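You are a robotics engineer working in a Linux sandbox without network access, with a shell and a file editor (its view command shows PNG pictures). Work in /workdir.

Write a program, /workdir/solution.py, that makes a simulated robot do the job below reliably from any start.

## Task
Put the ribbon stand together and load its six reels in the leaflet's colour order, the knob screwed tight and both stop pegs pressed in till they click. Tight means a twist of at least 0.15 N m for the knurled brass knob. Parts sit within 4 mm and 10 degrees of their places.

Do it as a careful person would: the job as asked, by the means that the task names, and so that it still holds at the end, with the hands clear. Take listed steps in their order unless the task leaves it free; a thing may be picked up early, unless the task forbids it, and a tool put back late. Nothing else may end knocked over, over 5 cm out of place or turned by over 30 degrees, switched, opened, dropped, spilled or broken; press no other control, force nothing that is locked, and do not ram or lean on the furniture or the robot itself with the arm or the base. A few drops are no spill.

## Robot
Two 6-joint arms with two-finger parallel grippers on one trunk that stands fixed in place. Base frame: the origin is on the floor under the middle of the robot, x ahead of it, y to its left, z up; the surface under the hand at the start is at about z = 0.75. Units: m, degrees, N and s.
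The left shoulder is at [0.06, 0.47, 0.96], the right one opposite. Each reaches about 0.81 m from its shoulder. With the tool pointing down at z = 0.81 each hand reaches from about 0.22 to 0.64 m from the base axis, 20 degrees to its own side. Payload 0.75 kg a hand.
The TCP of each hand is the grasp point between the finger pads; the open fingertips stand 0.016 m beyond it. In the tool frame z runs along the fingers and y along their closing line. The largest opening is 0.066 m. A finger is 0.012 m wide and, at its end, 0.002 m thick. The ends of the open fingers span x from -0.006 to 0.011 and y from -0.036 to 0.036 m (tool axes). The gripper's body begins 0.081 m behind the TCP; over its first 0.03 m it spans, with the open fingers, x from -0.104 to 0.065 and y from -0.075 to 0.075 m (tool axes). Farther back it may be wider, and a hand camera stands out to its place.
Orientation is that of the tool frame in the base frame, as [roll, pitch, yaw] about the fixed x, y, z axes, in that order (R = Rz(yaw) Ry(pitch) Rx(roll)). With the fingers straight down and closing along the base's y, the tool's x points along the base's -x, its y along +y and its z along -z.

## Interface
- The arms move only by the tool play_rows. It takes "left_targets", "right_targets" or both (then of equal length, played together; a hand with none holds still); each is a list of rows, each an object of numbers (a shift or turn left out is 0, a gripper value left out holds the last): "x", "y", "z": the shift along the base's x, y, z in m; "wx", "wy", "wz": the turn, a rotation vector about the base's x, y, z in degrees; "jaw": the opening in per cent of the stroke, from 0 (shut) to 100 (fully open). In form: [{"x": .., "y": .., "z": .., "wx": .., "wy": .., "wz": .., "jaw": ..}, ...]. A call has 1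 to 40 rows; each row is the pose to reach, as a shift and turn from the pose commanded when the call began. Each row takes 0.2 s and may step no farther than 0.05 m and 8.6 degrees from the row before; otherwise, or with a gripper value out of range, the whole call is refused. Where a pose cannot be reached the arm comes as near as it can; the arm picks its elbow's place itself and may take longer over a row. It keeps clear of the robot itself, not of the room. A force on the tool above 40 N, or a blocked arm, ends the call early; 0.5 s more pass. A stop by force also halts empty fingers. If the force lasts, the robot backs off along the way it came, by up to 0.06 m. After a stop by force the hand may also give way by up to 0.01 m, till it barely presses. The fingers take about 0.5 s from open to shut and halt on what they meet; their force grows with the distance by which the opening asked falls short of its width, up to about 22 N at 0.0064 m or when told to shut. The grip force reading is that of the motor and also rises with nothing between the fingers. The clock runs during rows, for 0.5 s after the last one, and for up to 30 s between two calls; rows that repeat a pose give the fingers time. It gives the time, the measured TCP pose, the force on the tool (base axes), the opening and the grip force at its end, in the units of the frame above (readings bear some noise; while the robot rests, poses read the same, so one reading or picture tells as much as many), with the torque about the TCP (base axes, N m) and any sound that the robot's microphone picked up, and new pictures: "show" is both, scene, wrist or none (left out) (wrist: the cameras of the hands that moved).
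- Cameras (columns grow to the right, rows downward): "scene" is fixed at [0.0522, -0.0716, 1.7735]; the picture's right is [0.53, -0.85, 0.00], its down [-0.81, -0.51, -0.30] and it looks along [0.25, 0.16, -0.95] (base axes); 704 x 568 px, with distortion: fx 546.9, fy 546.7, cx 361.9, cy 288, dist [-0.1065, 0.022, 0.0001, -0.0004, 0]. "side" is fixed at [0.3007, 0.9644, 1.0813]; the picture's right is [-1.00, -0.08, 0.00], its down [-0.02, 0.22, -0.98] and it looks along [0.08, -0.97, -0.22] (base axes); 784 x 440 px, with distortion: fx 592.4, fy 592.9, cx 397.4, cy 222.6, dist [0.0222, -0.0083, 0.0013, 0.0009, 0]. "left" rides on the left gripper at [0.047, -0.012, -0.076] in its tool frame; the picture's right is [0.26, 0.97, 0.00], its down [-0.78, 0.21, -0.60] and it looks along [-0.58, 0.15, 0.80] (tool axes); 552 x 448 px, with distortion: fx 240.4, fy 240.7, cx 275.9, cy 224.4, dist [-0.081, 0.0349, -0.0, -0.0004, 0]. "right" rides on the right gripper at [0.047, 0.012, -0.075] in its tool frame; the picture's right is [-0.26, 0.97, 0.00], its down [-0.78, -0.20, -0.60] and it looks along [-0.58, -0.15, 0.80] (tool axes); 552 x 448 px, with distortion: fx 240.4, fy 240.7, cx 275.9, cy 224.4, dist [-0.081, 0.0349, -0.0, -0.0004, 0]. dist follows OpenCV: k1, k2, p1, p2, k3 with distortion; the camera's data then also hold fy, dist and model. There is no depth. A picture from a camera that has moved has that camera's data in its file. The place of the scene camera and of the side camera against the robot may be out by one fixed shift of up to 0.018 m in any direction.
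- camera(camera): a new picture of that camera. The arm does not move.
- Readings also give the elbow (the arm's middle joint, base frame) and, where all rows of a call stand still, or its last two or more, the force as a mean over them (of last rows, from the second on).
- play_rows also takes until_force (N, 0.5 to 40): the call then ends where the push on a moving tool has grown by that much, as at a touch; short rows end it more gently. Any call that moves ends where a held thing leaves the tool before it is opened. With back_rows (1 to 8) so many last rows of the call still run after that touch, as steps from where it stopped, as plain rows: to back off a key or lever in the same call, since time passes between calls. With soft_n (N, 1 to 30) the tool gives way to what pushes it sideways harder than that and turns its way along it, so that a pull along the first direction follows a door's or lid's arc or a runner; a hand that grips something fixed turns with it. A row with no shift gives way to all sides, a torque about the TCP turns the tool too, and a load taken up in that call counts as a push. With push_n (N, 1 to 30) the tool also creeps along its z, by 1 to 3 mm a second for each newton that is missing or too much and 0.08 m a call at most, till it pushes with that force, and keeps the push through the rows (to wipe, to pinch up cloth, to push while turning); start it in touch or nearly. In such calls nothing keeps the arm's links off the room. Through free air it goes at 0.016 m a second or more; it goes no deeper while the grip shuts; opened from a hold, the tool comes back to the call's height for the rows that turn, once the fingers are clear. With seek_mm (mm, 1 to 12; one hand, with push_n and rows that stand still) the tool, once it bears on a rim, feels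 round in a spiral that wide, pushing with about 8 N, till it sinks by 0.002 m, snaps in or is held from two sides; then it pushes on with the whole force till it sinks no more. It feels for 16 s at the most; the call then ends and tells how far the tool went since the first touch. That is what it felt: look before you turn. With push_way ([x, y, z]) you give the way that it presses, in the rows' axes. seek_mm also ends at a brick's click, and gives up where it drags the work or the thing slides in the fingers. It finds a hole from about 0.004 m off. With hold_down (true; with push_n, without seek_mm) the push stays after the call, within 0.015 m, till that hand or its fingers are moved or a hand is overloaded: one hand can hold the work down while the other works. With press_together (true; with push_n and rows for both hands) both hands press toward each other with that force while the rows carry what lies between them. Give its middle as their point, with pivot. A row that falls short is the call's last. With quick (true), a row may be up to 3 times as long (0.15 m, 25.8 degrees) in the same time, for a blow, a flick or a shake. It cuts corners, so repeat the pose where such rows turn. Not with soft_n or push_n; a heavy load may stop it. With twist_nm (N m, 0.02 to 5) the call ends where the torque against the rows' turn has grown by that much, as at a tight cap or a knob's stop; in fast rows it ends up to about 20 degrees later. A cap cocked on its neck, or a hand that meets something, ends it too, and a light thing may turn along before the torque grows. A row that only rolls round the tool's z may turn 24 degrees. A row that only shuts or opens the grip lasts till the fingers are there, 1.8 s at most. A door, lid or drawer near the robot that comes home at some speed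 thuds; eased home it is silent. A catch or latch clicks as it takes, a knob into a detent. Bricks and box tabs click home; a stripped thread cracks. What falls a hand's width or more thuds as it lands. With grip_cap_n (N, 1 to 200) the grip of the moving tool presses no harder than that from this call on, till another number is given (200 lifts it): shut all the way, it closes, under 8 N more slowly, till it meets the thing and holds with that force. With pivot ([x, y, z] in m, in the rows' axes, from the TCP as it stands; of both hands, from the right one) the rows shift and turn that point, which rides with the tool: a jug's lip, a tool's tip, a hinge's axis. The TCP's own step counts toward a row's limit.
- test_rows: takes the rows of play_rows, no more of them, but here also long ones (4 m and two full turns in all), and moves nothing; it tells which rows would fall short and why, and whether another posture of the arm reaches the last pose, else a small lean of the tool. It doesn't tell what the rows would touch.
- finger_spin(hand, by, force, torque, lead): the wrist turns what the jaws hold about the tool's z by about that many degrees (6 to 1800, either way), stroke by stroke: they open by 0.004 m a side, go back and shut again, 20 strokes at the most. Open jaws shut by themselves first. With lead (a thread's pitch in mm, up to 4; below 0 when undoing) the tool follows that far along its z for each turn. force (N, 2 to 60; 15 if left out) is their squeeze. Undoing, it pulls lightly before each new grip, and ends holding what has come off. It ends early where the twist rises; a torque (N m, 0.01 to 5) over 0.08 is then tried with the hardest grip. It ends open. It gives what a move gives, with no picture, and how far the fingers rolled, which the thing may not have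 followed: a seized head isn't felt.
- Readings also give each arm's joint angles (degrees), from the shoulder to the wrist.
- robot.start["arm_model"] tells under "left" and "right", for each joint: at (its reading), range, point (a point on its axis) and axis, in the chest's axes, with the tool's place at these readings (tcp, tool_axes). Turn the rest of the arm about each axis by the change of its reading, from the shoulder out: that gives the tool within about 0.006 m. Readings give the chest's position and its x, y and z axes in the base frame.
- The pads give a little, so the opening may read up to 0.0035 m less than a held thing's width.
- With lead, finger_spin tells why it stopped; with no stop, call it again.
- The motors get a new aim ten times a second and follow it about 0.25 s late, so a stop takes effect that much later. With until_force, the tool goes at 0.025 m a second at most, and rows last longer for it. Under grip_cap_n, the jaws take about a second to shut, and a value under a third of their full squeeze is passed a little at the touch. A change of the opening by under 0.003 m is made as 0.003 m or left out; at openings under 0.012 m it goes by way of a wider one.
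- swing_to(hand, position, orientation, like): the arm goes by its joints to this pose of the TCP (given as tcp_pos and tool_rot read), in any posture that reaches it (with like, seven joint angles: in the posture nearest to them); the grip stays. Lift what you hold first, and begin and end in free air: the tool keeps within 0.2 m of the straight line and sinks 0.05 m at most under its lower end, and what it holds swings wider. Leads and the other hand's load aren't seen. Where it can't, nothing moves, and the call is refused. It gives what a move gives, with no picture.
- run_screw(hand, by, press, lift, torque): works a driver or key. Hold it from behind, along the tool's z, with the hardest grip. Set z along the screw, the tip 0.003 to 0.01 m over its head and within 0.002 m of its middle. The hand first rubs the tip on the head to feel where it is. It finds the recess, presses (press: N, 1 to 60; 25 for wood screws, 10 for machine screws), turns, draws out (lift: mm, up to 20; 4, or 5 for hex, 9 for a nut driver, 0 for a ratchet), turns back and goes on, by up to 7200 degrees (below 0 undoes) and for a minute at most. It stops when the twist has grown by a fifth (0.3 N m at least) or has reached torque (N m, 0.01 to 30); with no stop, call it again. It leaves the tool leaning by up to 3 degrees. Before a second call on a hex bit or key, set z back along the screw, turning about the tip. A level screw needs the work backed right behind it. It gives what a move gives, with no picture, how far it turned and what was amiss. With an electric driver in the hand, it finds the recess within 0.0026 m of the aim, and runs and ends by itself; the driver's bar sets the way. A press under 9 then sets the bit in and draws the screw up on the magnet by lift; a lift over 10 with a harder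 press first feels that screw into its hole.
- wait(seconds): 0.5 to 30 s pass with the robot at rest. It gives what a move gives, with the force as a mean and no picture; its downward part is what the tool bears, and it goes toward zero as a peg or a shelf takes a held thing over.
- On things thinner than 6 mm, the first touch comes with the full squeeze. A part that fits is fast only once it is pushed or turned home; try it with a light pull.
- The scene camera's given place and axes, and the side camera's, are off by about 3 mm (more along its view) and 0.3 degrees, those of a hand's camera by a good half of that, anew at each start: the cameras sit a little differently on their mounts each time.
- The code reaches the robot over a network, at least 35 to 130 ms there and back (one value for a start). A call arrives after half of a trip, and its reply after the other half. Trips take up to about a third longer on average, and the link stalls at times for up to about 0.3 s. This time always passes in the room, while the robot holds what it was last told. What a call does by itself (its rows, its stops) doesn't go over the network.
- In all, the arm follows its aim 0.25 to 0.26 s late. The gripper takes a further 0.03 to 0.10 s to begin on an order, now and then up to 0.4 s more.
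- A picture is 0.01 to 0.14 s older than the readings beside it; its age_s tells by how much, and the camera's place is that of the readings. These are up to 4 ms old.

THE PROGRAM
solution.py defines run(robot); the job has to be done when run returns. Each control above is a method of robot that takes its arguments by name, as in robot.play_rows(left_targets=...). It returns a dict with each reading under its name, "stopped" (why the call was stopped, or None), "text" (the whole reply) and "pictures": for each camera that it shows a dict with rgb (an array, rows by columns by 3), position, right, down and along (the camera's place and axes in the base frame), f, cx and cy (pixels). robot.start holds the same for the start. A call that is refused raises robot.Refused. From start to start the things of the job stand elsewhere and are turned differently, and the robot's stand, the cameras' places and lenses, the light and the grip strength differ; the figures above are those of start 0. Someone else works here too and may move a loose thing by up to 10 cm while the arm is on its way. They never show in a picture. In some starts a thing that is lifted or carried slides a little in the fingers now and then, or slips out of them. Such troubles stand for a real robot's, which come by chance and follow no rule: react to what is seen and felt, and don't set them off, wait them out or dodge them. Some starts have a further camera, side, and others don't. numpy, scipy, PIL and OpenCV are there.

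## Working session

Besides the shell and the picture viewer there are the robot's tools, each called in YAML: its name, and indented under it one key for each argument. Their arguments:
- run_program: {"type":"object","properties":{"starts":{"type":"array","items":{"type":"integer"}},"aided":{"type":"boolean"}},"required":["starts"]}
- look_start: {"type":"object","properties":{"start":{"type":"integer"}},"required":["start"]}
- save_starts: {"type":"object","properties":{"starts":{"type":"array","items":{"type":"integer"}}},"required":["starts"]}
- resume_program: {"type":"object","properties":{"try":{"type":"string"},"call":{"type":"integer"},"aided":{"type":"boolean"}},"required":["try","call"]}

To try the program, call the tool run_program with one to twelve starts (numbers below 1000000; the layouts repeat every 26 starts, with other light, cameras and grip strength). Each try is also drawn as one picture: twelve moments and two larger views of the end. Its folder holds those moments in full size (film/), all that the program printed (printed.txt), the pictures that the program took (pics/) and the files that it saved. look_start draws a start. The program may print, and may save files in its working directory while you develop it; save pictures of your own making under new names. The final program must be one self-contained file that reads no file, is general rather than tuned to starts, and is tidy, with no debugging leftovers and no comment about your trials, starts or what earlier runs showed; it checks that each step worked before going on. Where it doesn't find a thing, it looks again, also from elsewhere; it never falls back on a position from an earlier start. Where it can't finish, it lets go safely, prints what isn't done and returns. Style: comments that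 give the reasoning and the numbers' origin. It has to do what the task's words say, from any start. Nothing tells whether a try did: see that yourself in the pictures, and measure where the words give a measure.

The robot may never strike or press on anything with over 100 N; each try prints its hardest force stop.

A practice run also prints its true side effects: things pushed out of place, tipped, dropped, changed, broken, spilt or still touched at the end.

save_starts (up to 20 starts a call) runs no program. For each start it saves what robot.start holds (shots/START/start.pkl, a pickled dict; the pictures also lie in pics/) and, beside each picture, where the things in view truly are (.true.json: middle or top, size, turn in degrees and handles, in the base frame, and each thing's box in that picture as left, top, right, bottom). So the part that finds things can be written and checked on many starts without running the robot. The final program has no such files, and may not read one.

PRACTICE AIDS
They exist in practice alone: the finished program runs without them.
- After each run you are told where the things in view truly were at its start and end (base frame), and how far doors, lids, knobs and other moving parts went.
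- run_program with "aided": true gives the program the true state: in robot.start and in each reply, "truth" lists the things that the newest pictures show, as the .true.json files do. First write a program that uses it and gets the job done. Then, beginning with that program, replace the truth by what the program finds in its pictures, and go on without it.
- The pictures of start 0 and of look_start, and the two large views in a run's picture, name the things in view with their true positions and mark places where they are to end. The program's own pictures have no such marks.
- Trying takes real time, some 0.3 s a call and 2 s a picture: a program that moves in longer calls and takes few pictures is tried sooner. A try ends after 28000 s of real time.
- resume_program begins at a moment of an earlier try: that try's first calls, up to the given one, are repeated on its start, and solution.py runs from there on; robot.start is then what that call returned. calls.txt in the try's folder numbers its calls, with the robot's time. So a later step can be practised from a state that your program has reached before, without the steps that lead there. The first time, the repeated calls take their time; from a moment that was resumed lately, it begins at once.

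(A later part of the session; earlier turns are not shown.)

```bash
cd /workdir; for s in 0 10 13 24; do echo "== $s"; awk '/STEP .* stop peg/{f=1} f' runs/034_start$s/log.txt | grep -E "LAND|SEEK|held|!!!|PICK|>>" | cut -c1-260; done;  echo; for s in 0 10 13 24; do echo "== $s";  awk '/STEP .* stop peg/{exit} 1' runs/034_start$s/log.txt | grep -E "wind|roll q6.*tq|regrip|!!!" | tail -12 | cut -c1-170; done
```

```text
== 0
 247  434.4 PICK stop peg right tilt 20 cost 2.4 at [ 437.6 -211.7  756.5] final True
 263  458.5   held stop peg 0.0119 [-0.3 -0.2 -2.5] [ 0.  -0.2 -0. ]
 278  477.2 LAND 0.004 0 kin [ 3.  -0.5  1.5] pic [ 2.8 -0.5  1.7] TRUE [105.8  -0.1  19. ] t1 F [0 0 0]
 286  483.4 LAND 0 0 kin [-0.5 -0.3  1.6] pic [-0.6 -0.   1.2] TRUE [102.8  -0.5  19. ] t1 F [0 0 0]
 287  488.2   >> play_rows ['the right tool went since the first touch: [0.0002, 0.0009, -0.0056]', 'stopped in row 3 (right hand): it sank and bears again, or is held from two sides; the commanded pose is now the measured one']
 289  489.0 SEEK kin [-1.7 -0.3 -4. ] pic [-0.6 -0.5 -3.1] TRUE [102.7   0.5  14. ] t6 F [0 0 0]
 302  499.4 LAND -0.002 0 kin [-3.1 -0.8  3. ] pic [-3.5 -0.3  2.1] TRUE [99.7  0.2 19. ] t7 F [0 0 0]
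 303  508.7   >> play_rows ['the right tool went since the first touch: [0.0007, -0.0026, -0.006]', 'stopped in row 3 (right hand): it sank and bears again, or is held from two sides; the commanded pose is now the measured one']
 305  509.5 SEEK kin [-1.9 -1.4 -3.7] pic [-2.9 -1.4 -3.5] TRUE [100.6   1.3  19. ] t1 F [0 0 0]
 320  521.6 LAND 0.002 0 kin [0.5 0.1 0.3] pic [0.5 0.2 0.2] TRUE [104.8  -0.2  19. ] t1 F [0 0 0]
 321  529.5   >> play_rows ['the right tool went since the first touch: [-0.0003, -0.0012, -0.0071]', 'heard: snap', 'stopped in row 3 (right hand): it sank and bears again, or is held from two sides; the commanded pose is now the measured one']
 323  530.2 SEEK kin [  1.2  -0.2 -11.1] pic [  0.5  -0.1 -10. ] TRUE [104.9   0.6   9. ] t4 F [0 0 0]
== 10
 223  408.4 PICK stop peg right tilt 20 cost 0.1 at [ 331.9 -107.8  756.5] final True
 235  424.6   held stop peg 0.0114 [ 0.1 -0.5 -1.2] [-0.   0.1 -0. ]
 252  443.3 LAND 0.004 0 kin [ 3.5  0.2 -1.2] pic [ 4.2 -0.4 -0.2] TRUE [108.8   0.3  19. ] t1 F [0 0 0]
 262  451.5 LAND 0 0 kin [-0.4  0.1 -1.4] pic [-1.1  0.2 -2.3] TRUE [103.8  -0.4  18. ] t1 F [0 0 0]
 263  458.3   >> play_rows ['the right tool went since the first touch: [0.0002, 0.0005, -0.0058]', 'stopped in row 3 (right hand): it sank and bears again, or is held from two sides; the commanded pose is now the measured one']
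 265  459.1 SEEK kin [-2.7 -0.3 -8.3] pic [-1.3 -0.1 -7.2] TRUE [103.8  -0.4  12. ] t1 F [0 0 0]
 274  466.2 LAND -0.002 0 kin [-1.8 -0.4 -1.1] pic [-1.7 -0.4 -0.7] TRUE [102.8  -0.5  19. ] t4 F [0 0 0]
 275  484.1   >> play_rows ['the right tool went since the first touch: [-0.0002, 0.0025, -0.0056]']
 276  484.1 SEEK kin [-5.5 -0.5 -6.4] pic [-8.7  0.4 -5.6] TRUE [99.8  0.9 14. ] t23 F [0 0 0]
 290  495.6 LAND 0.002 0 kin [ 2.5 -0.3 -4.4] pic [ 5.6 -0.2 -3.4] TRUE [109.7   0.   17. ] t26 F [0 0 0]
 291  514.1   >> play_rows ['the right tool went since the first touch: [-0.0045, -0.0019, -0.0023]']
 292  514.1 !!! first stop peg: the stand is not where it was
 310  544.6 LAND 0.004 0 kin [ 3.5  0.2 -4.5] pic [ 3.4  0.3 -5.2] TRUE [109.8  -0.5  16. ] t31 F [0 0 0]
 316  549.3 LAND 0 0 kin [-0.1 -0.3 -4.5] pic [-0.8 -0.4 -6.2] TRUE [106.3   0.4  16. ] t31 F [0 0 0]
 317  553.5   >> play_rows ['the right tool went since the first touch: [0.0023, -0.0001, -0.0062]', 'stopped in row 3 (right hand): it sank and bears again, or is held from two sides; the commanded pose is now the measured one']
 319  554.3 SEEK kin [ -2.9  -3.2 -12.7] pic [ -4.3  -2.3 -13.2] TRUE [106.5   2.6  11. ] t42 F [0 0 0]
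 329  562.8 LAND -0.002 0 kin [-1.8 -0.5 -4.7] pic [-2.1 -0.3 -5.1] TRUE [108.2   1.1  20. ] t44 F [0 0 0]
 330  581.3   >> play_rows ['the right tool went since the first touch: [0.0008, 0.0055, -0.0066]']
 331  581.3 SEEK kin [ -9.2   0.9 -20.3] pic [ -8.4   1.4 -18. ] TRUE [104.8   0.6  10. ] t73 F [0 0 0]
 343  591.6 LAND 0.002 0 kin [ 1.9 -0.3 -4.6] pic [-0.9 -0.7 -5.9] TRUE [112.9   1.6  21. ] t75 F [0 0 0]
 344  610.1   >> play_rows ['the right tool went since the first touch: [-0.0005, -0.0006, -0.0048]']
 345  610.1 SEEK kin [ -2.7   1.4 -20.2] pic [ -5.4   1.5 -20.8] TRUE [110.5   1.5   7. ] t87 F [0 0 0]
 361  624.0 !!! first stop peg: the stand is not where it was
 379  653.7 LAND 0.004 0 kin [ 3.9  0.5 -4.4] pic [ 5.9  0.5 -4.3] TRUE [125.   2.  30.] t90 F [0 0 0]
 385  658.5 LAND 0 0 kin [ 0.4  0.2 -4.4] pic [-0.8  0.  -5. ] TRUE [120.5   2.2  30. ] t90 F [0 0 0]
 386  677.8   >> play_rows ['the right tool went since the first touch: [-0.0015, -0.0031, -0.0051]']
 387  677.8 SEEK kin [ -1.5   2.9 -26.6] pic [ -1.5   2.8 -25.1] TRUE [118.1  -0.1   5. ] t85 F [0 0 0]
 403  691.9 LAND -0.002 0 kin [-1.7 -0.5 -4.9] pic [-3.6  0.  -5.2] TRUE [118.1   2.   30. ] t89 F [0 0 0]
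 404  710.9   >> play_rows ['the right tool went since the first touch: [-0.001, -0.0009, -0.0053]']
 405  710.9 SEEK kin [ -5.9   3.1 -25.8] pic [ -8.2   3.3 -25.7] TRUE [114.5   2.    6. ] t88 F [0 0 0]
 417  722.1 LAND 0.002 0 kin [ 2.4 -0.1 -4.5] pic [ 2.7  1.  -4.2] TRUE [115.8   1.6  31. ] t90 F [0 0 0]
 418  740.9   >> play_rows ['the right tool went since the first touch: [-0.0028, -0.001, -0.0046]']
 419  740.9 SEEK kin [  3.2   4.7 -26.2] pic [  2.4   3.3 -26.8] TRUE [114.9   1.    7. ] t89 F [0 0 0]
 429  750.0 !!! first stop peg: the stand is not where it was
 449  782.0 LAND 0.004 0 kin [ 4.2 -0.  -4. ] pic [ 5.  -0.5 -3.1] TRUE [123.4   6.3  32. ] t93 F [0 0 0]
 455  786.8 LAND 0 0 kin [-0.1 -0.1 -4. ] pic [-0.8 -0.2 -4.3] TRUE [118.4   6.8  31. ] t93 F [0 0 0]
 456  805.9   >> play_rows ['the right tool went since the first touch: [0.0003, -0.0011, -0.0039]']
 457  805.9 SEEK kin [ -3.3   1.5 -22.5] pic [  2.1   2.2 -18.7] TRUE [119.    3.8  12. ] t90 F [0 0 0]
 471  817.9 LAND -0.002 0 kin [-2.5 -0.2 -4.2] pic [-3.7  0.7 -5.2] TRUE [115.8   5.4  29. ] t93 F [0 0 0]
 472  836.6   >> play_rows ['the right tool went since the first touch: [-0.0025, -0.0033, -0.0044]']
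 473  836.6 SEEK kin [ -1.8   3.3 -21.7] pic [  0.2   3.5 -21.2] TRUE [117.6   4.2   9. ] t90 F [0 0 0]
 483  845.0 LAND 0.002 0 kin [ 2.2 -0.5 -4.3] pic [ 1.6  0.  -5.1] TRUE [119.9   4.4  29. ] t93 F [0 0 0]
 484  863.7   >> play_rows ['the right tool went since the first touch: [-0.0021, -0.0058, -0.0057]']
 485  863.7 SEEK kin [  4.7   1.  -23.3] pic [  2.9   2.9 -22.5] TRUE [119.4   3.1   7. ] t90 F [0 0 0]
 495  872.5 LAND 0 0.0015 kin [-0.1  1.7 -4.7] pic [-1.2  2.6 -6. ] TRUE [116.7   4.1  29. ] t93 F [0 0 0]
 496  891.2   >> play_rows ['the right tool went since the first touch: [-0.0026, -0.0024, -0.004]']
 497  891.2 SEEK kin [  0.    3.7 -22.3] pic [  0.5   3.6 -20.9] TRUE [117.6   4.2  10. ] t90 F [0 0 0]
 509  901.3 LAND -0.001 -0.001 kin [-1.1 -1.4 -4.4] pic [-1.1 -1.  -4.3] TRUE [116.1   6.8  30. ] t93 F [0 0 0]
 510  920.0   >> play_rows ['the right tool went since the first touch: [-0.0034, -0.0049, -0.0061]']
 511  920.0 SEEK kin [  2.    1.1 -21.3] pic [  0.3   3.2 -21.2] TRUE [117.2   3.    9. ] t90 F [0 0 0]
== 13
 252  467.7 PICK stop peg left tilt 20 cost 1.4 at [271.6 361.8 756.5] final True
 266  487.6   held stop peg 0.0114 [ 0.4  0.3 -0.7] [-0.  -0.1 -0. ]
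 279  503.7 LAND 0.004 0 kin [3.9 1.1 0.1] pic [4.4 1.  1.1] TRUE [108.3  -1.8  19. ] t1 F [0 0 0]
 287  510.5 LAND 0 0 kin [ 0.3  0.  -1.4] pic [-2.2 -0.1 -1.8] TRUE [104.4  -0.2  17. ] t0 F [0 0 0]
 288  516.1   >> play_rows ['the left tool went since the first touch: [0.0003, 0.0, -0.0056]', 'heard: snap', 'stopped in row 3 (left hand): it sank and bears again, or is held from two sides; the commanded pose is now the measured one']
 290  517.0 SEEK kin [ -2.4  -0.  -11. ] pic [  0.8  -0.1 -11.6] TRUE [104.4  -0.2   8. ] t1 F [0 0 0]
== 24
 199  359.1 PICK stop peg right tilt 12 cost 1.2 at [439.1 -94.7 756.5] final True
 215  383.2   held stop peg 0.0115 [ 0.2 -0.2 -1.6] [-0.   0.1 -0. ]
 227  400.0 LAND 0.004 0 kin [ 3.7 -0.4 -0.6] pic [ 4.5 -0.5  0. ] TRUE [109.3   0.1  19. ] t1 F [0 0 0]
 241  411.2 LAND 0 0 kin [-1.   0.5 -2.1] pic [-0.2 -0.1 -1.7] TRUE [104.4  -0.7  18. ] t0 F [0 0 0]
 242  417.7   >> play_rows ['the right tool went since the first touch: [0.0001, 0.0005, -0.0084]', 'heard: snap', 'stopped in row 3 (right hand): it sank and bears again, or is held from two sides; the commanded pose is now the measured one']
 244  418.5 SEEK kin [ -1.2  -0.3 -11.6] pic [ -1.    0.1 -11.4] TRUE [104.2   0.3   8. ] t2 F [0 0 0]

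== 0
 210  390.0   wind 5 q6 -157 tq 0.06 F [ 4.2 -3.   7.2] w 0.0217 [476.2 134.4 887.8] h 140.5
 215  397.4   roll q6 164 lag 0.5 tq -0.02 F [ 2.4 -1.6 -1. ] w 0.0416 [471.8 135.7 901. ]
 219  400.7   regrip stand [475.4 134.6 750.6] 88.2 knob in tool [ 3.8  0.4 13.7] TRUE [ -0.   0. 140.] y-51 t0 [0.47, 0.133, 0.82] y88 t0
 221  403.9   wind 5 q6 125 tq 0.01 F [ 6.3 -5.8  2.7] w 0.022 [478.4 133.5 890.4] h 139.6
 224  407.1   roll q6 165 lag 0.5 tq 0.02 F [ 3.4 -2.3  0.1] w 0.042 [478.4 138.2 903.9]
 228  410.4   regrip stand [477.7 133.2 750.6] 86.8 knob in tool [ 4.   0.6 14.4] TRUE [  0.   0. 139.] y-89 t0 [0.472, 0.132, 0.82] y87 t0
 230  412.5   wind 5 q6 157 tq -0.04 F [-5.5  3.7 -0.9] w 0.0217 [478.3 133.6 891.1] h 139.5
 231  414.1   roll q6 138 lag -0.7 tq 0.19 F [ 4.  -2.6  3.1] w 0.022 [477.5 136.3 903.9]
 234  417.3   roll q6 164 lag 0.7 tq 0.0 F [ 4.6 -3.1 -0.6] w 0.0423 [478.  136.4 903.8]
 238  420.6   regrip stand [477.6 134.  750.9] 86.4 knob in tool [ 6.  -0.  13.6] TRUE [  0.   0. 139.] y-100 t0 [0.472, 0.132, 0.82] y86 t0
 240  423.5   wind 5 q6 150 tq -0.02 F [-5.4  3.9  0.4] w 0.0217 [480.6 135.  890.6] h 139.5
 241  425.1   roll q6 131 lag -0.3 tq 0.08 F [ 6.5 -6.7 11.7] w 0.022 [480.  137.  902.4]
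== 10
 186  364.8   wind 5 q6 -157 tq 0.02 F [ 3.6 -2.9  6.4] w 0.0215 [524.5 184.7 887.8] h 140.5
 191  372.2   roll q6 165 lag 0.5 tq -0.04 F [ 6.8 -3.5  0.2] w 0.0414 [520.3 185.8 900.7]
 195  375.5   regrip stand [524.1 184.1 749.8] 83.5 knob in tool [ 4.2  1.1 14.2] TRUE [ -0.   0. 140.] y48 t0 [0.528, 0.181, 0.82] y83 t0
 197  379.3   wind 5 q6 107 tq -0.02 F [-11.2   6.   -1.5] w 0.0219 [523.8 184.7 889.6] h 139.6
 200  382.7   roll q6 164 lag 0.6 tq -0.04 F [ 9.6 -5.   2. ] w 0.042 [525.3 188.3 903.7]
 204  386.0   regrip stand [522.8 184.7 749.9] 83.0 knob in tool [ 4.6  1.1 14.1] TRUE [ -0.   0. 139.] y-11 t0 [0.528, 0.182, 0.82] y83 t0
 206  387.9   wind 5 q6 162 tq -0.05 F [ 7.  -3.2  0.8] w 0.022 [523.3 185.6 889.8] h 139.5
 207  389.5   roll q6 143 lag -1.2 tq 0.28 F [ 7.4 -3.4  4.7] w 0.0217 [522.6 187.4 902.7]
 210  392.6   roll q6 164 lag 0.6 tq -0.05 F [ 7.4 -4.2  0.2] w 0.0416 [522.7 187.1 902.8]
 214  395.9   regrip stand [522.5 184.7 749.9] 83.0 knob in tool [ 4.6  0.9 13.7] TRUE [ -0.   0. 139.] y-15 t0 [0.527, 0.182, 0.82] y83 t0
 216  397.8   wind 5 q6 162 tq 0.01 F [ 7.3 -4.3  1.4] w 0.0219 [522.9 185.8 889.5] h 139.5
 217  399.4   roll q6 143 lag -1.1 tq 0.21 F [ 9.2 -4.2  3.1] w 0.0217 [522.1 188.1 902.3]
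== 13
 212  418.1   wind 5 q6 -157 tq 0.03 F [ 4.9 -4.4  8.1] w 0.0214 [446.7 122.1 887.4] h 140.5
 217  425.8   roll q6 164 lag 0.8 tq -0.02 F [-0.9  0.8 -2.1] w 0.0424 [442.5 123.5 901.3]
 221  429.5   regrip stand [446.3 122.  749.9] -104.6 knob in tool [ 4.   0.5 13.8] TRUE [  0.   0. 140.] y-15 t0 [0.447, 0.115, 0.82] y-105 t0
 223  433.6   wind 5 q6 100 tq 0.01 F [-2.7  1.7  0.7] w 0.0216 [448.9 120.6 888.8] h 139.6
 226  437.4   roll q6 165 lag 0.4 tq 0.01 F [ 8.  -6.7  1.1] w 0.0416 [451.3 124.3 901.5]
 233  443.2   regrip stand [449.2 119.9 750.3] -105.9 knob in tool [ 3.9  0.2 13.8] TRUE [  0.   0. 139.] y-83 t0 [0.449, 0.114, 0.82] y-107 t0
 235  445.2   wind 5 q6 161 tq 0.01 F [-1.5  1.3  0.4] w 0.0216 [449.2 119.7 889.9] h 139.5
 236  447.0   roll q6 142 lag -1.2 tq 0.21 F [ 3.1 -3.   4.1] w 0.022 [448.4 122.2 903.3]
 239  450.4   roll q6 165 lag 0.4 tq 0.01 F [ 1.3 -1.  -1. ] w 0.042 [448.3 122.4 903.3]
 243  454.1   regrip stand [449.  120.1 750.6] -106.2 knob in tool [ 4.9  0.1 13.7] TRUE [  0.   0. 139.] y-90 t0 [0.449, 0.114, 0.82] y-107 t0
 245  456.6   wind 5 q6 154 tq 0.03 F [-2.1  1.6  0.3] w 0.0216 [450.1 119.2 890.5] h 139.5
 246  458.2   roll q6 134 lag -1.0 tq 0.16 F [ 5.7 -6.6  9.4] w 0.022 [449.8 121.2 903.4]
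== 24
 162  314.9   wind 5 q6 -157 tq 0.03 F [-1.  -2.9  6.7] w 0.0214 [495.7 203.8 889.3] h 140.5
 167  322.1   roll q6 164 lag 0.6 tq 0.01 F [ 5.7 -3.7 -1.3] w 0.0425 [491.3 204.8 902.6]
 171  325.3   regrip stand [494.9 203.2 751.3] 81.5 knob in tool [ 4.2  0.4 13. ] TRUE [  0.   0. 140.] y12 t0 [0.498, 0.204, 0.82] y82 t0
 173  329.4   wind 5 q6 93 tq 0.0 F [-7.6  4.  -8.4] w 0.0217 [495.5 203.8 889.9] h 139.6
 176  332.9   roll q6 164 lag 0.8 tq 0.01 F [ 1.2 -1.1 -0.3] w 0.0418 [497.1 206.8 903.4]
 180  336.1   regrip stand [493.9 203.6 751.4] 81.4 knob in tool [ 4.1  0.8 13.6] TRUE [  0.   0. 139.] y-61 t0 [0.498, 0.204, 0.82] y82 t0
 182  338.1   wind 5 q6 158 tq -0.03 F [-11.7   7.1  -7.8] w 0.0217 [494.8 203.5 891.1] h 139.5
 183  339.6   roll q6 139 lag -1.0 tq 0.17 F [ 6.1 -4.4 10.2] w 0.022 [494.9 205.2 904. ]
 186  342.7   roll q6 164 lag 0.7 tq 0.0 F [ 3.2 -2.2  0.2] w 0.0418 [494.5 204.7 904.4]
 190  345.9   regrip stand [493.9 204.  751.1] 80.6 knob in tool [ 3.5  0.7 13.7] TRUE [  0.   0. 139.] y-65 t0 [0.498, 0.205, 0.82] y81 t0
 192  348.5   wind 5 q6 152 tq 0.02 F [-3.8  2.3 -3.9] w 0.0217 [496.1 202.2 890.4] h 139.5
 193  350.1   roll q6 133 lag -0.9 tq 0.14 F [ 6.2 -5.9  8.9] w 0.0217 [495.  204.2 903. ]
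```

```bash
cd /workdir/dev; python3 show.py 3 4 '(190,170,340,340)' 034_0:286,302,305,320 034_10:274,276,290,310; grep -E "^ *(30[0-9]|24[1-5]) " ../runs/034_start0/log.txt | cut -c1-200; grep -E "on stand|sight" ../runs/034_start13/log.txt | sed -n '/on stand/,+1p' | cut -c1-200
```

```text
 241  425.1   roll q6 131 lag -0.3 tq 0.08 F [ 6.5 -6.7 11.7] w 0.022 [480.  137.  902.4]
 243  427.3   jaw (0.042,) 0.042
 245  429.9     fit watch stand pic 245 share 0.89 n 239 off [ 3.4  1.9 -1.2] [ 0.2 -0.9 -2.8]
 245  429.9     fit seen_on_stand cross bar pic 245 share 0.84 n 137 off [ 2.2 -0.   1.4] [-0.   0.  -0.5]
 245  429.9   on stand cross bar [  0.2  -2.2 124.4] yaw -0.5 TRUE [  0.  -0. 123.] y-180 t0
 245  429.9 === STEP first stop peg cpu 68
 300  498.6   settle True 8 [ 0.1 -0.1  0.3] 0.4 q [41.2 43.4 82.3 93.3 42.5 56.8]
 302  499.4     fit measure_hold stop peg pic 302 share 0.69 n 27 off [-0.   0.1 -0.1] [-0.  0.  0.]
 302  499.4     fit watch stand pic 302 share 0.92 n 268 off [ 1.3 -1.3  0.6] [-0.4 -0.3 -0.1]
 302  499.4   sight stop peg [-100.7    0.6  149.4] z[-0.5  0.1 57.3] x[-57.3  -0.7  -0.5] TRUE [-0.8 96.6  6. ] y-118 t90 [-99.7  -0.2 142. ] y171 t7
 302  499.4 LAND -0.002 0 kin [-3.1 -0.8  3. ] pic [-3.5 -0.3  2.1] TRUE [99.7  0.2 19. ] t7 F [0 0 0]
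 303  508.7   >> play_rows ['the right tool went since the first touch: [0.0007, -0.0026, -0.006]', 'stopped in row 3 (right hand): it sank and bears again, or is held from two sides; the commanded po
 304  509.5   push 8 [467.8  25.7 892.7] F [-1.9 -2.   0.3]
 305  509.5     fit measure_hold stop peg pic 305 share 0.62 n 18 off [0.1 0.9 0.3] [-0.  0.  0.]
 305  509.5     fit watch stand pic 305 share 0.87 n 253 off [ 0.5 -0.9 -0.3] [-0.4 -0.3  0. ]
 305  509.5   sight stop peg [-101.9   -0.4  143.8] z[-2.2  0.5 57.3] x[-57.2  -2.4  -2.2] TRUE [-0.8 96.6  6. ] y-118 t90 [-100.6   -1.3  142. ] y172 t1
 305  509.5 SEEK kin [-1.9 -1.4 -3.7] pic [-2.9 -1.4 -3.5] TRUE [100.6   1.3  19. ] t1 F [0 0 0]
 308  512.0     fit measure_hold stop peg pic 308 share 0.93 n 39 off [-0.2  0.7  4.2] [0. 0. 0.]
 308  512.0     fit watch stand pic 308 share 0.90 n 243 off [ 0.1 -0.7 -0.6] [-0.4 -0.3  0.1]
 308  512.0   sight stop peg [-101.1   -0.9  156. ] z[-2.3  0.6 57.3] x[-57.2  -2.3  -2.2] TRUE [-0.8 96.6  6. ] y-118 t90 [-100.5   -2.3  150. ] y172 t1
 250  463.1   on stand cross bar [  1.    1.  124.2] yaw -0.2 TRUE [  0.4  -0.9 123. ] y-180 t0
 269  495.3   sight stop peg [-127.5    0.7  161.2] z[ 0.3 -0.  57.3] x[-57.3   0.2   0.3] TRUE [-127.2    0.3  156. ] y177 t1 [  3.2 115.4   6. ] y43 t90
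```

View /workdir/v/a.png

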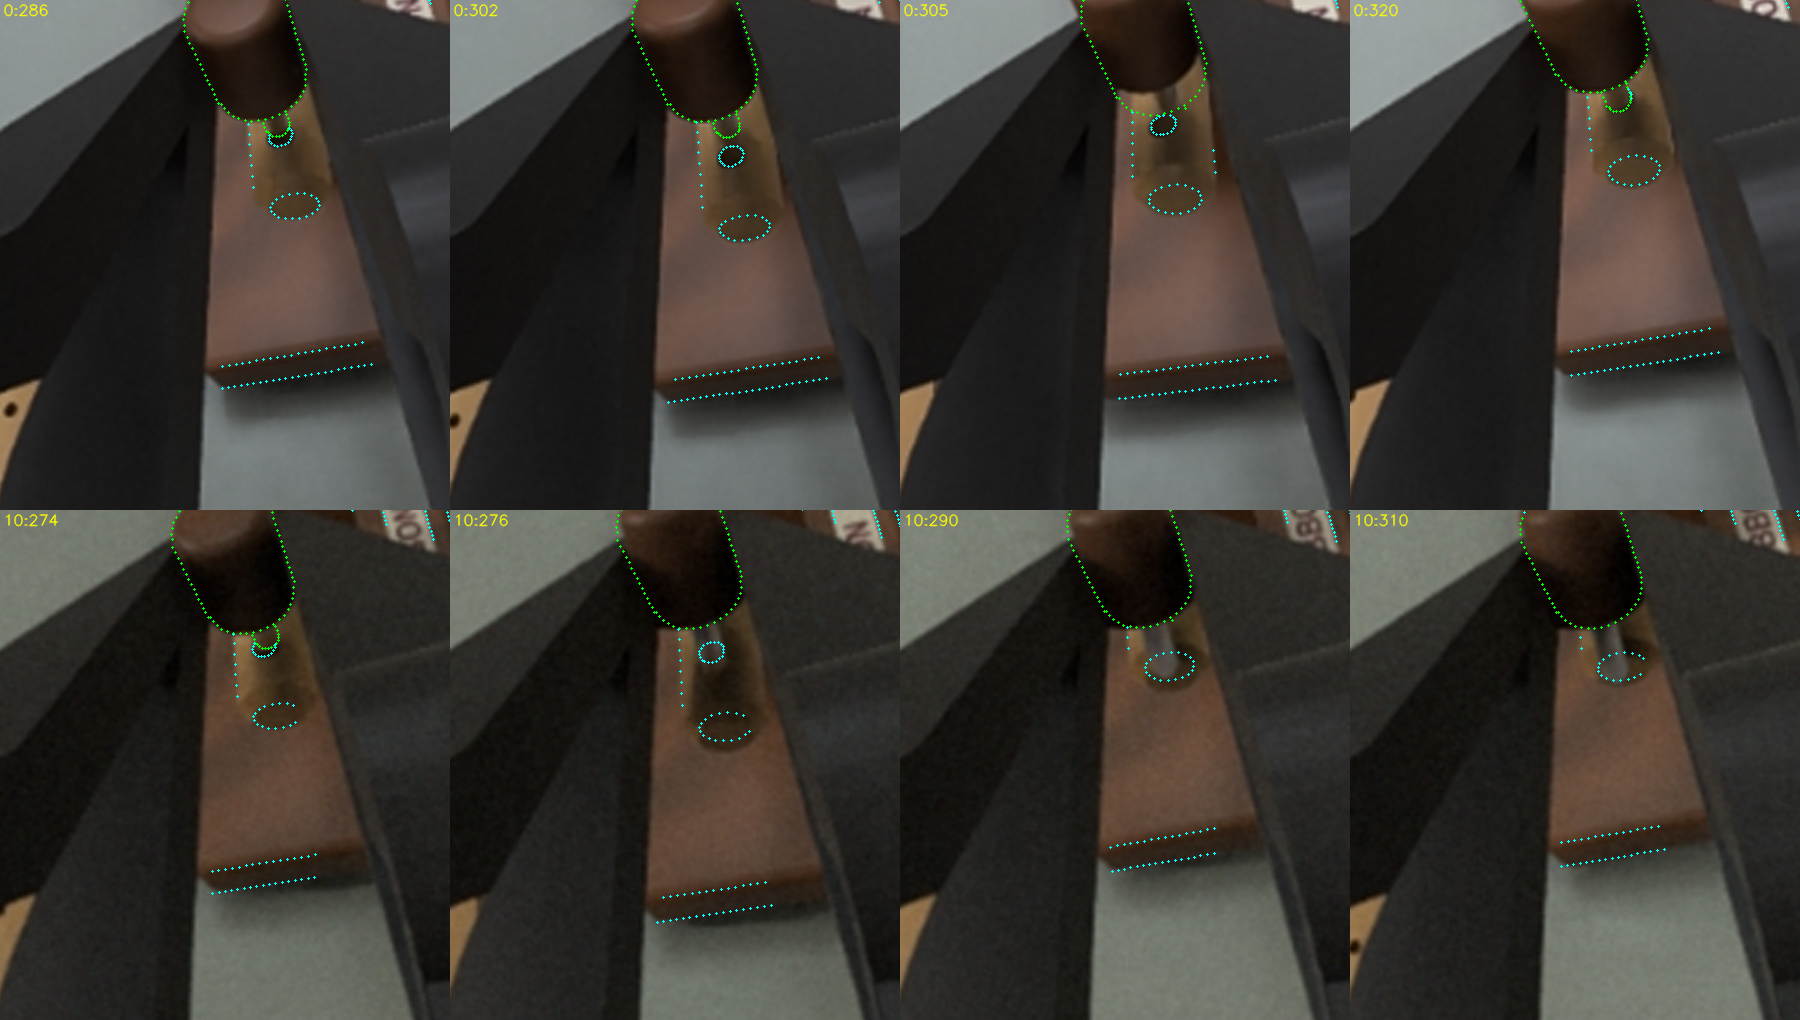

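```bash
cd /workdir; sed -n '75,188p' src/d_find.py; sed -n '/^def fit_part/,/^$/p' src/*.py | head -30; sed -n 1,36p src/g_plan.py
```

```text
def covered(picture, things, height=0.0):
    """The cells (at that height) that the things hide in the picture."""
    points = (CELLS[::2, ::2] + height * UP).reshape(-1, 3)
    hidden = np.zeros(len(points), bool)
    for thing in things:
        hidden |= thing.shape.hides(apply(inv(thing.pose), picture.place[:3, 3]), apply(inv(thing.pose), points))
    hidden = hidden.reshape(CELLS[::2, ::2].shape[:2]).astype(np.uint8)
    return cv2.resize(hidden, CELLS.shape[1::-1], interpolation=cv2.INTER_NEAREST) > 0


def fit_part(picture, shape, guess, spread, reach=0.0, bodies=(), axes=np.eye(3), tries=3):
    """Fit a shape near its guessed pose, which may be `reach` m out. The fit's `pose` is in the base frame.

    `spread` is given in `axes`; `bodies` are the other things, as (shape, pose).
    """
    X = inv(picture.place) @ guess
    share = (guess[:3, :3].T @ axes) ** 2
    spread = np.sqrt(np.concatenate([share @ spread[:3] ** 2, share @ spread[3:] ** 2]))
    screens = [(other, inv(picture.place) @ T) for other, T in bodies]
    screens = [(other, Y) for other, Y in screens
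               if angle_between(X[:3, 3], Y[:3, 3]) < shape.apparent(X) + other.apparent(Y) + 3.0]
    pixels = min(40.0, reach * picture.f / norm(X[:3, 3]))
    starts = [X] + (slide_search(picture, shape, X, pixels, screens, tries) if pixels > 3 else [])
    reaches = (8, 6, 4, 3, 2, 2) if norm(X[:3, 3]) < picture.f / 1000 else (4, 3, 2, 2)
    fit = max((fit_shape(picture, shape, start, spread, reaches, screens, X) for start in starts),
              key=lambda fit: fit.amount)
    fit.pose = picture.place @ fit.X
    return fit


def fit_thing(picture, thing, guesses, spread, reach, others, axes=np.eye(3), tries=3):
    """The best fit from several guesses. What it carries goes with each guess; what is `firm` there is fitted with it."""
    firm = [other for other in others if other.rides(thing) and other.firm]
    shape = thing.shape
    if firm:
        shape = Group([(part.shape, inv(thing.pose) @ part.pose) for part in (thing, *firm)])
    fits = [fit_part(picture, shape, guess, spread, reach, [
        (other.shape, guess @ inv(thing.pose) @ other.pose if other.rides(thing) else other.pose)
        for other in others if other not in firm], axes, tries) for guess in guesses]
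    return max(fits, key=lambda fit: fit.amount)


def colour_match(picture, thing, T):
    """How much of the part's blob has its colour if it lies at T."""
    length, width, height = thing.rest.blob
    spots = np.stack(np.meshgrid(np.linspace(-0.4, 0.4, 9) * length, np.linspace(-0.4, 0.4, 9) * width, [height]), -1)
    pixels = picture.project(apply(inv(picture.place) @ T @ inv(thing.rest.pose), spots[:, :, 0]))
    shown = picture.shows(pixels)
    like = likeness(tones(picture.sample(picture.soft, pixels), picture.table), thing.colour)
    return float(like[shown].mean()) if shown.any() else 0.0


def search(picture, thing, others, rests, spread=ON_TABLE, within=None):
    """The best fit of a part anywhere on the table clear of the others, or `within` m of its place; or None."""
    best = None
    for rest in rests:
        length, width, height = rest.blob
        colours, shown = top_view(picture, height)
        tone = tones(colours, picture.table)
        if within:
            allowed = shown & (np.linalg.norm((CELLS - thing.pose[:3, 3])[..., :2], axis=-1) < within)
        else:
            allowed = shown & ~covered(picture, [other for other in others if not other.rides(thing)], height)
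        like = likeness(tone, thing.colour) * shown
        for x, y, yaw, score in blobs(like, greyness(tone), length, width, allowed, 3):
            fit = fit_thing(picture, thing, rest.at(x, y, yaw + np.array(rest.turns)), spread, 0.012, others, tries=2)
            fit.rest, fit.merit = rest, fit.share * math.sqrt(score)
            if fit.share > thing.kind.share and (best is None or fit.merit > best.merit):
                best = fit
    return best


# The leaflet is an A3 sheet on a desk that slopes at 60 degrees; its origin is the middle of its lower
# edge, 6 mm above the table. Its view from above is drawn to 0.635 of full size, the label toward the reader.
LEAFLET_SLOPE, PANEL, PANEL_SCALE = 59.5, vec(0.0998, 0.045, 0.0), 0.635
PANEL_HEIGHT = 0.006 + PANEL[1] * math.sin(math.radians(LEAFLET_SLOPE))


def leaflet_shape():
    shape = Shape(0.005).box((-0.212, -0.005, -0.2), (0.212, 0.3, 0.0), "card", edges=False)
    shape.patch((0, 0.1485, 0), (0.21, 0, 0), (0, 0.1485, 0), UP, -LIGHTER)
    shape.patch(PANEL, (0.069, 0, 0), (0, 0.033, 0), UP, LIGHTER)
    return shape


LEAFLET = Kind(leaflet_shape())


def read_leaflet(picture):
    """The six colours as drawn from the stand's -x end to its +x end, and the sheet's pose; or None."""
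    colours, shown = top_view(picture, PANEL_HEIGHT)
    tone = tones(colours, picture.table)
    maps = np.dstack([cv2.GaussianBlur(likeness(tone, colour) * shown, (0, 0), 1.5) for colour in RIBBONS])
    places = PANEL_SCALE * np.concatenate([-vec(*REEL_PLACES[::-1]), REEL_PLACES])
    best = (0.0,)
    for yaw in np.arange(-135.0, -44.0, 2.0):
        shifts = np.outer(places / GRID, heading(yaw))
        stack = np.array([np.roll(maps, (-round(dx), -round(dy)), (0, 1)) for dx, dy, _ in shifts])
        score = np.sqrt(stack.max(0)).sum(-1) + np.sqrt(stack.max(-1)).sum(0)
        i, j = np.unravel_index(score.argmax(), score.shape)
        best = max(best, (score[i, j], yaw, i, j, stack[:, i, j]), key=lambda entry: entry[0])
    _, yaw, i, j, match = best
    slots, order = linear_sum_assignment(-match)
    if np.sort(match[slots, order])[1] < 0.15:
        return None
    # The short row gives the yaw to some 8 degrees; the sheet's edges give it better.
    turns = [rot_z(yaw + more) @ rot_x(LEAFLET_SLOPE) for more in range(-12, 13, 3)]
    fits = [fit_part(picture, LEAFLET.shape, pose(R, CELLS[i, j] + PANEL_HEIGHT * UP - R @ PANEL),
                     vec(0.3, 0.3, 2, 0.01, 0.01, 0.002), 0.015, tries=1) for R in turns]
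    return [RIBBONS[k] for k in order], max(fits, key=lambda fit: fit.amount).pose


def fit_part(picture, shape, guess, spread, reach=0.0, bodies=(), axes=np.eye(3), tries=3):
    """Fit a shape near its guessed pose, which may be `reach` m out. The fit's `pose` is in the base frame.

# ---------------------------------------------------------------------------
# Planning: which hand takes a part how, where it is handed over, and where the stand must stand.
# ---------------------------------------------------------------------------
STANDOFF = 0.07         # a hand looks at a part from this far back along its fingers
LIFT = 0.05             # and lifts it this far, over the other parts
PEEK = 0.022            # a held part hides the stud, so the hand looks past it from either side
RELAY_COST = 2.5        # putting a part down and taking it again, on the scale of Arm.strain

# A way holds a part's poses (stand axes) as it goes on, once for each turn that the part is free to make.
Way = namedtuple("Way", "kind poses costs")
Grasp = namedtuple("Grasp", "cost arm site hold")


def stud_way(kind, turns, height):
    """Down over the stud, for a part of that height."""
    top = STUD_TOP + height / 2
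    run = pose(None, [(0, 0, top + 0.03), (0, PEEK, top + 0.012), (0, -PEEK, top + 0.012), (0, 0, SEAT + 0.024)])
    return Way(kind, pose(rot_z(vec(*turns)))[:, None] @ run, np.zeros(len(turns)))


def end_way(kind, turn, points):
    """At an end of the bar, turned as `turn` says or up to 30 degrees off that about the part's axis."""
    spins = vec(0, 15, -15, 30, -30)
    return Way(kind, pose((turn @ rot_z(spins))[:, None], points), np.abs(spins) / 15)


def reel_way(end, place):
    return end_way(REEL, frame((end, 0, 0), -UP), [(end * x, 0, BAR_AXIS) for x in (0.16, place + 0.015)])


def peg_way(end):
    seated = BAR_AXIS + ROD_RADIUS + PEG_HEAD / 2
    return end_way(PEG, frame(UP, (end, 0, 0)), [(end * (PEG_HOLE + 0.02), 0, seated + 0.03), (end * PEG_HOLE, 0, seated)])


BAR_WAY = stud_way(BAR, (0, 180), HUB_HEIGHT)
```

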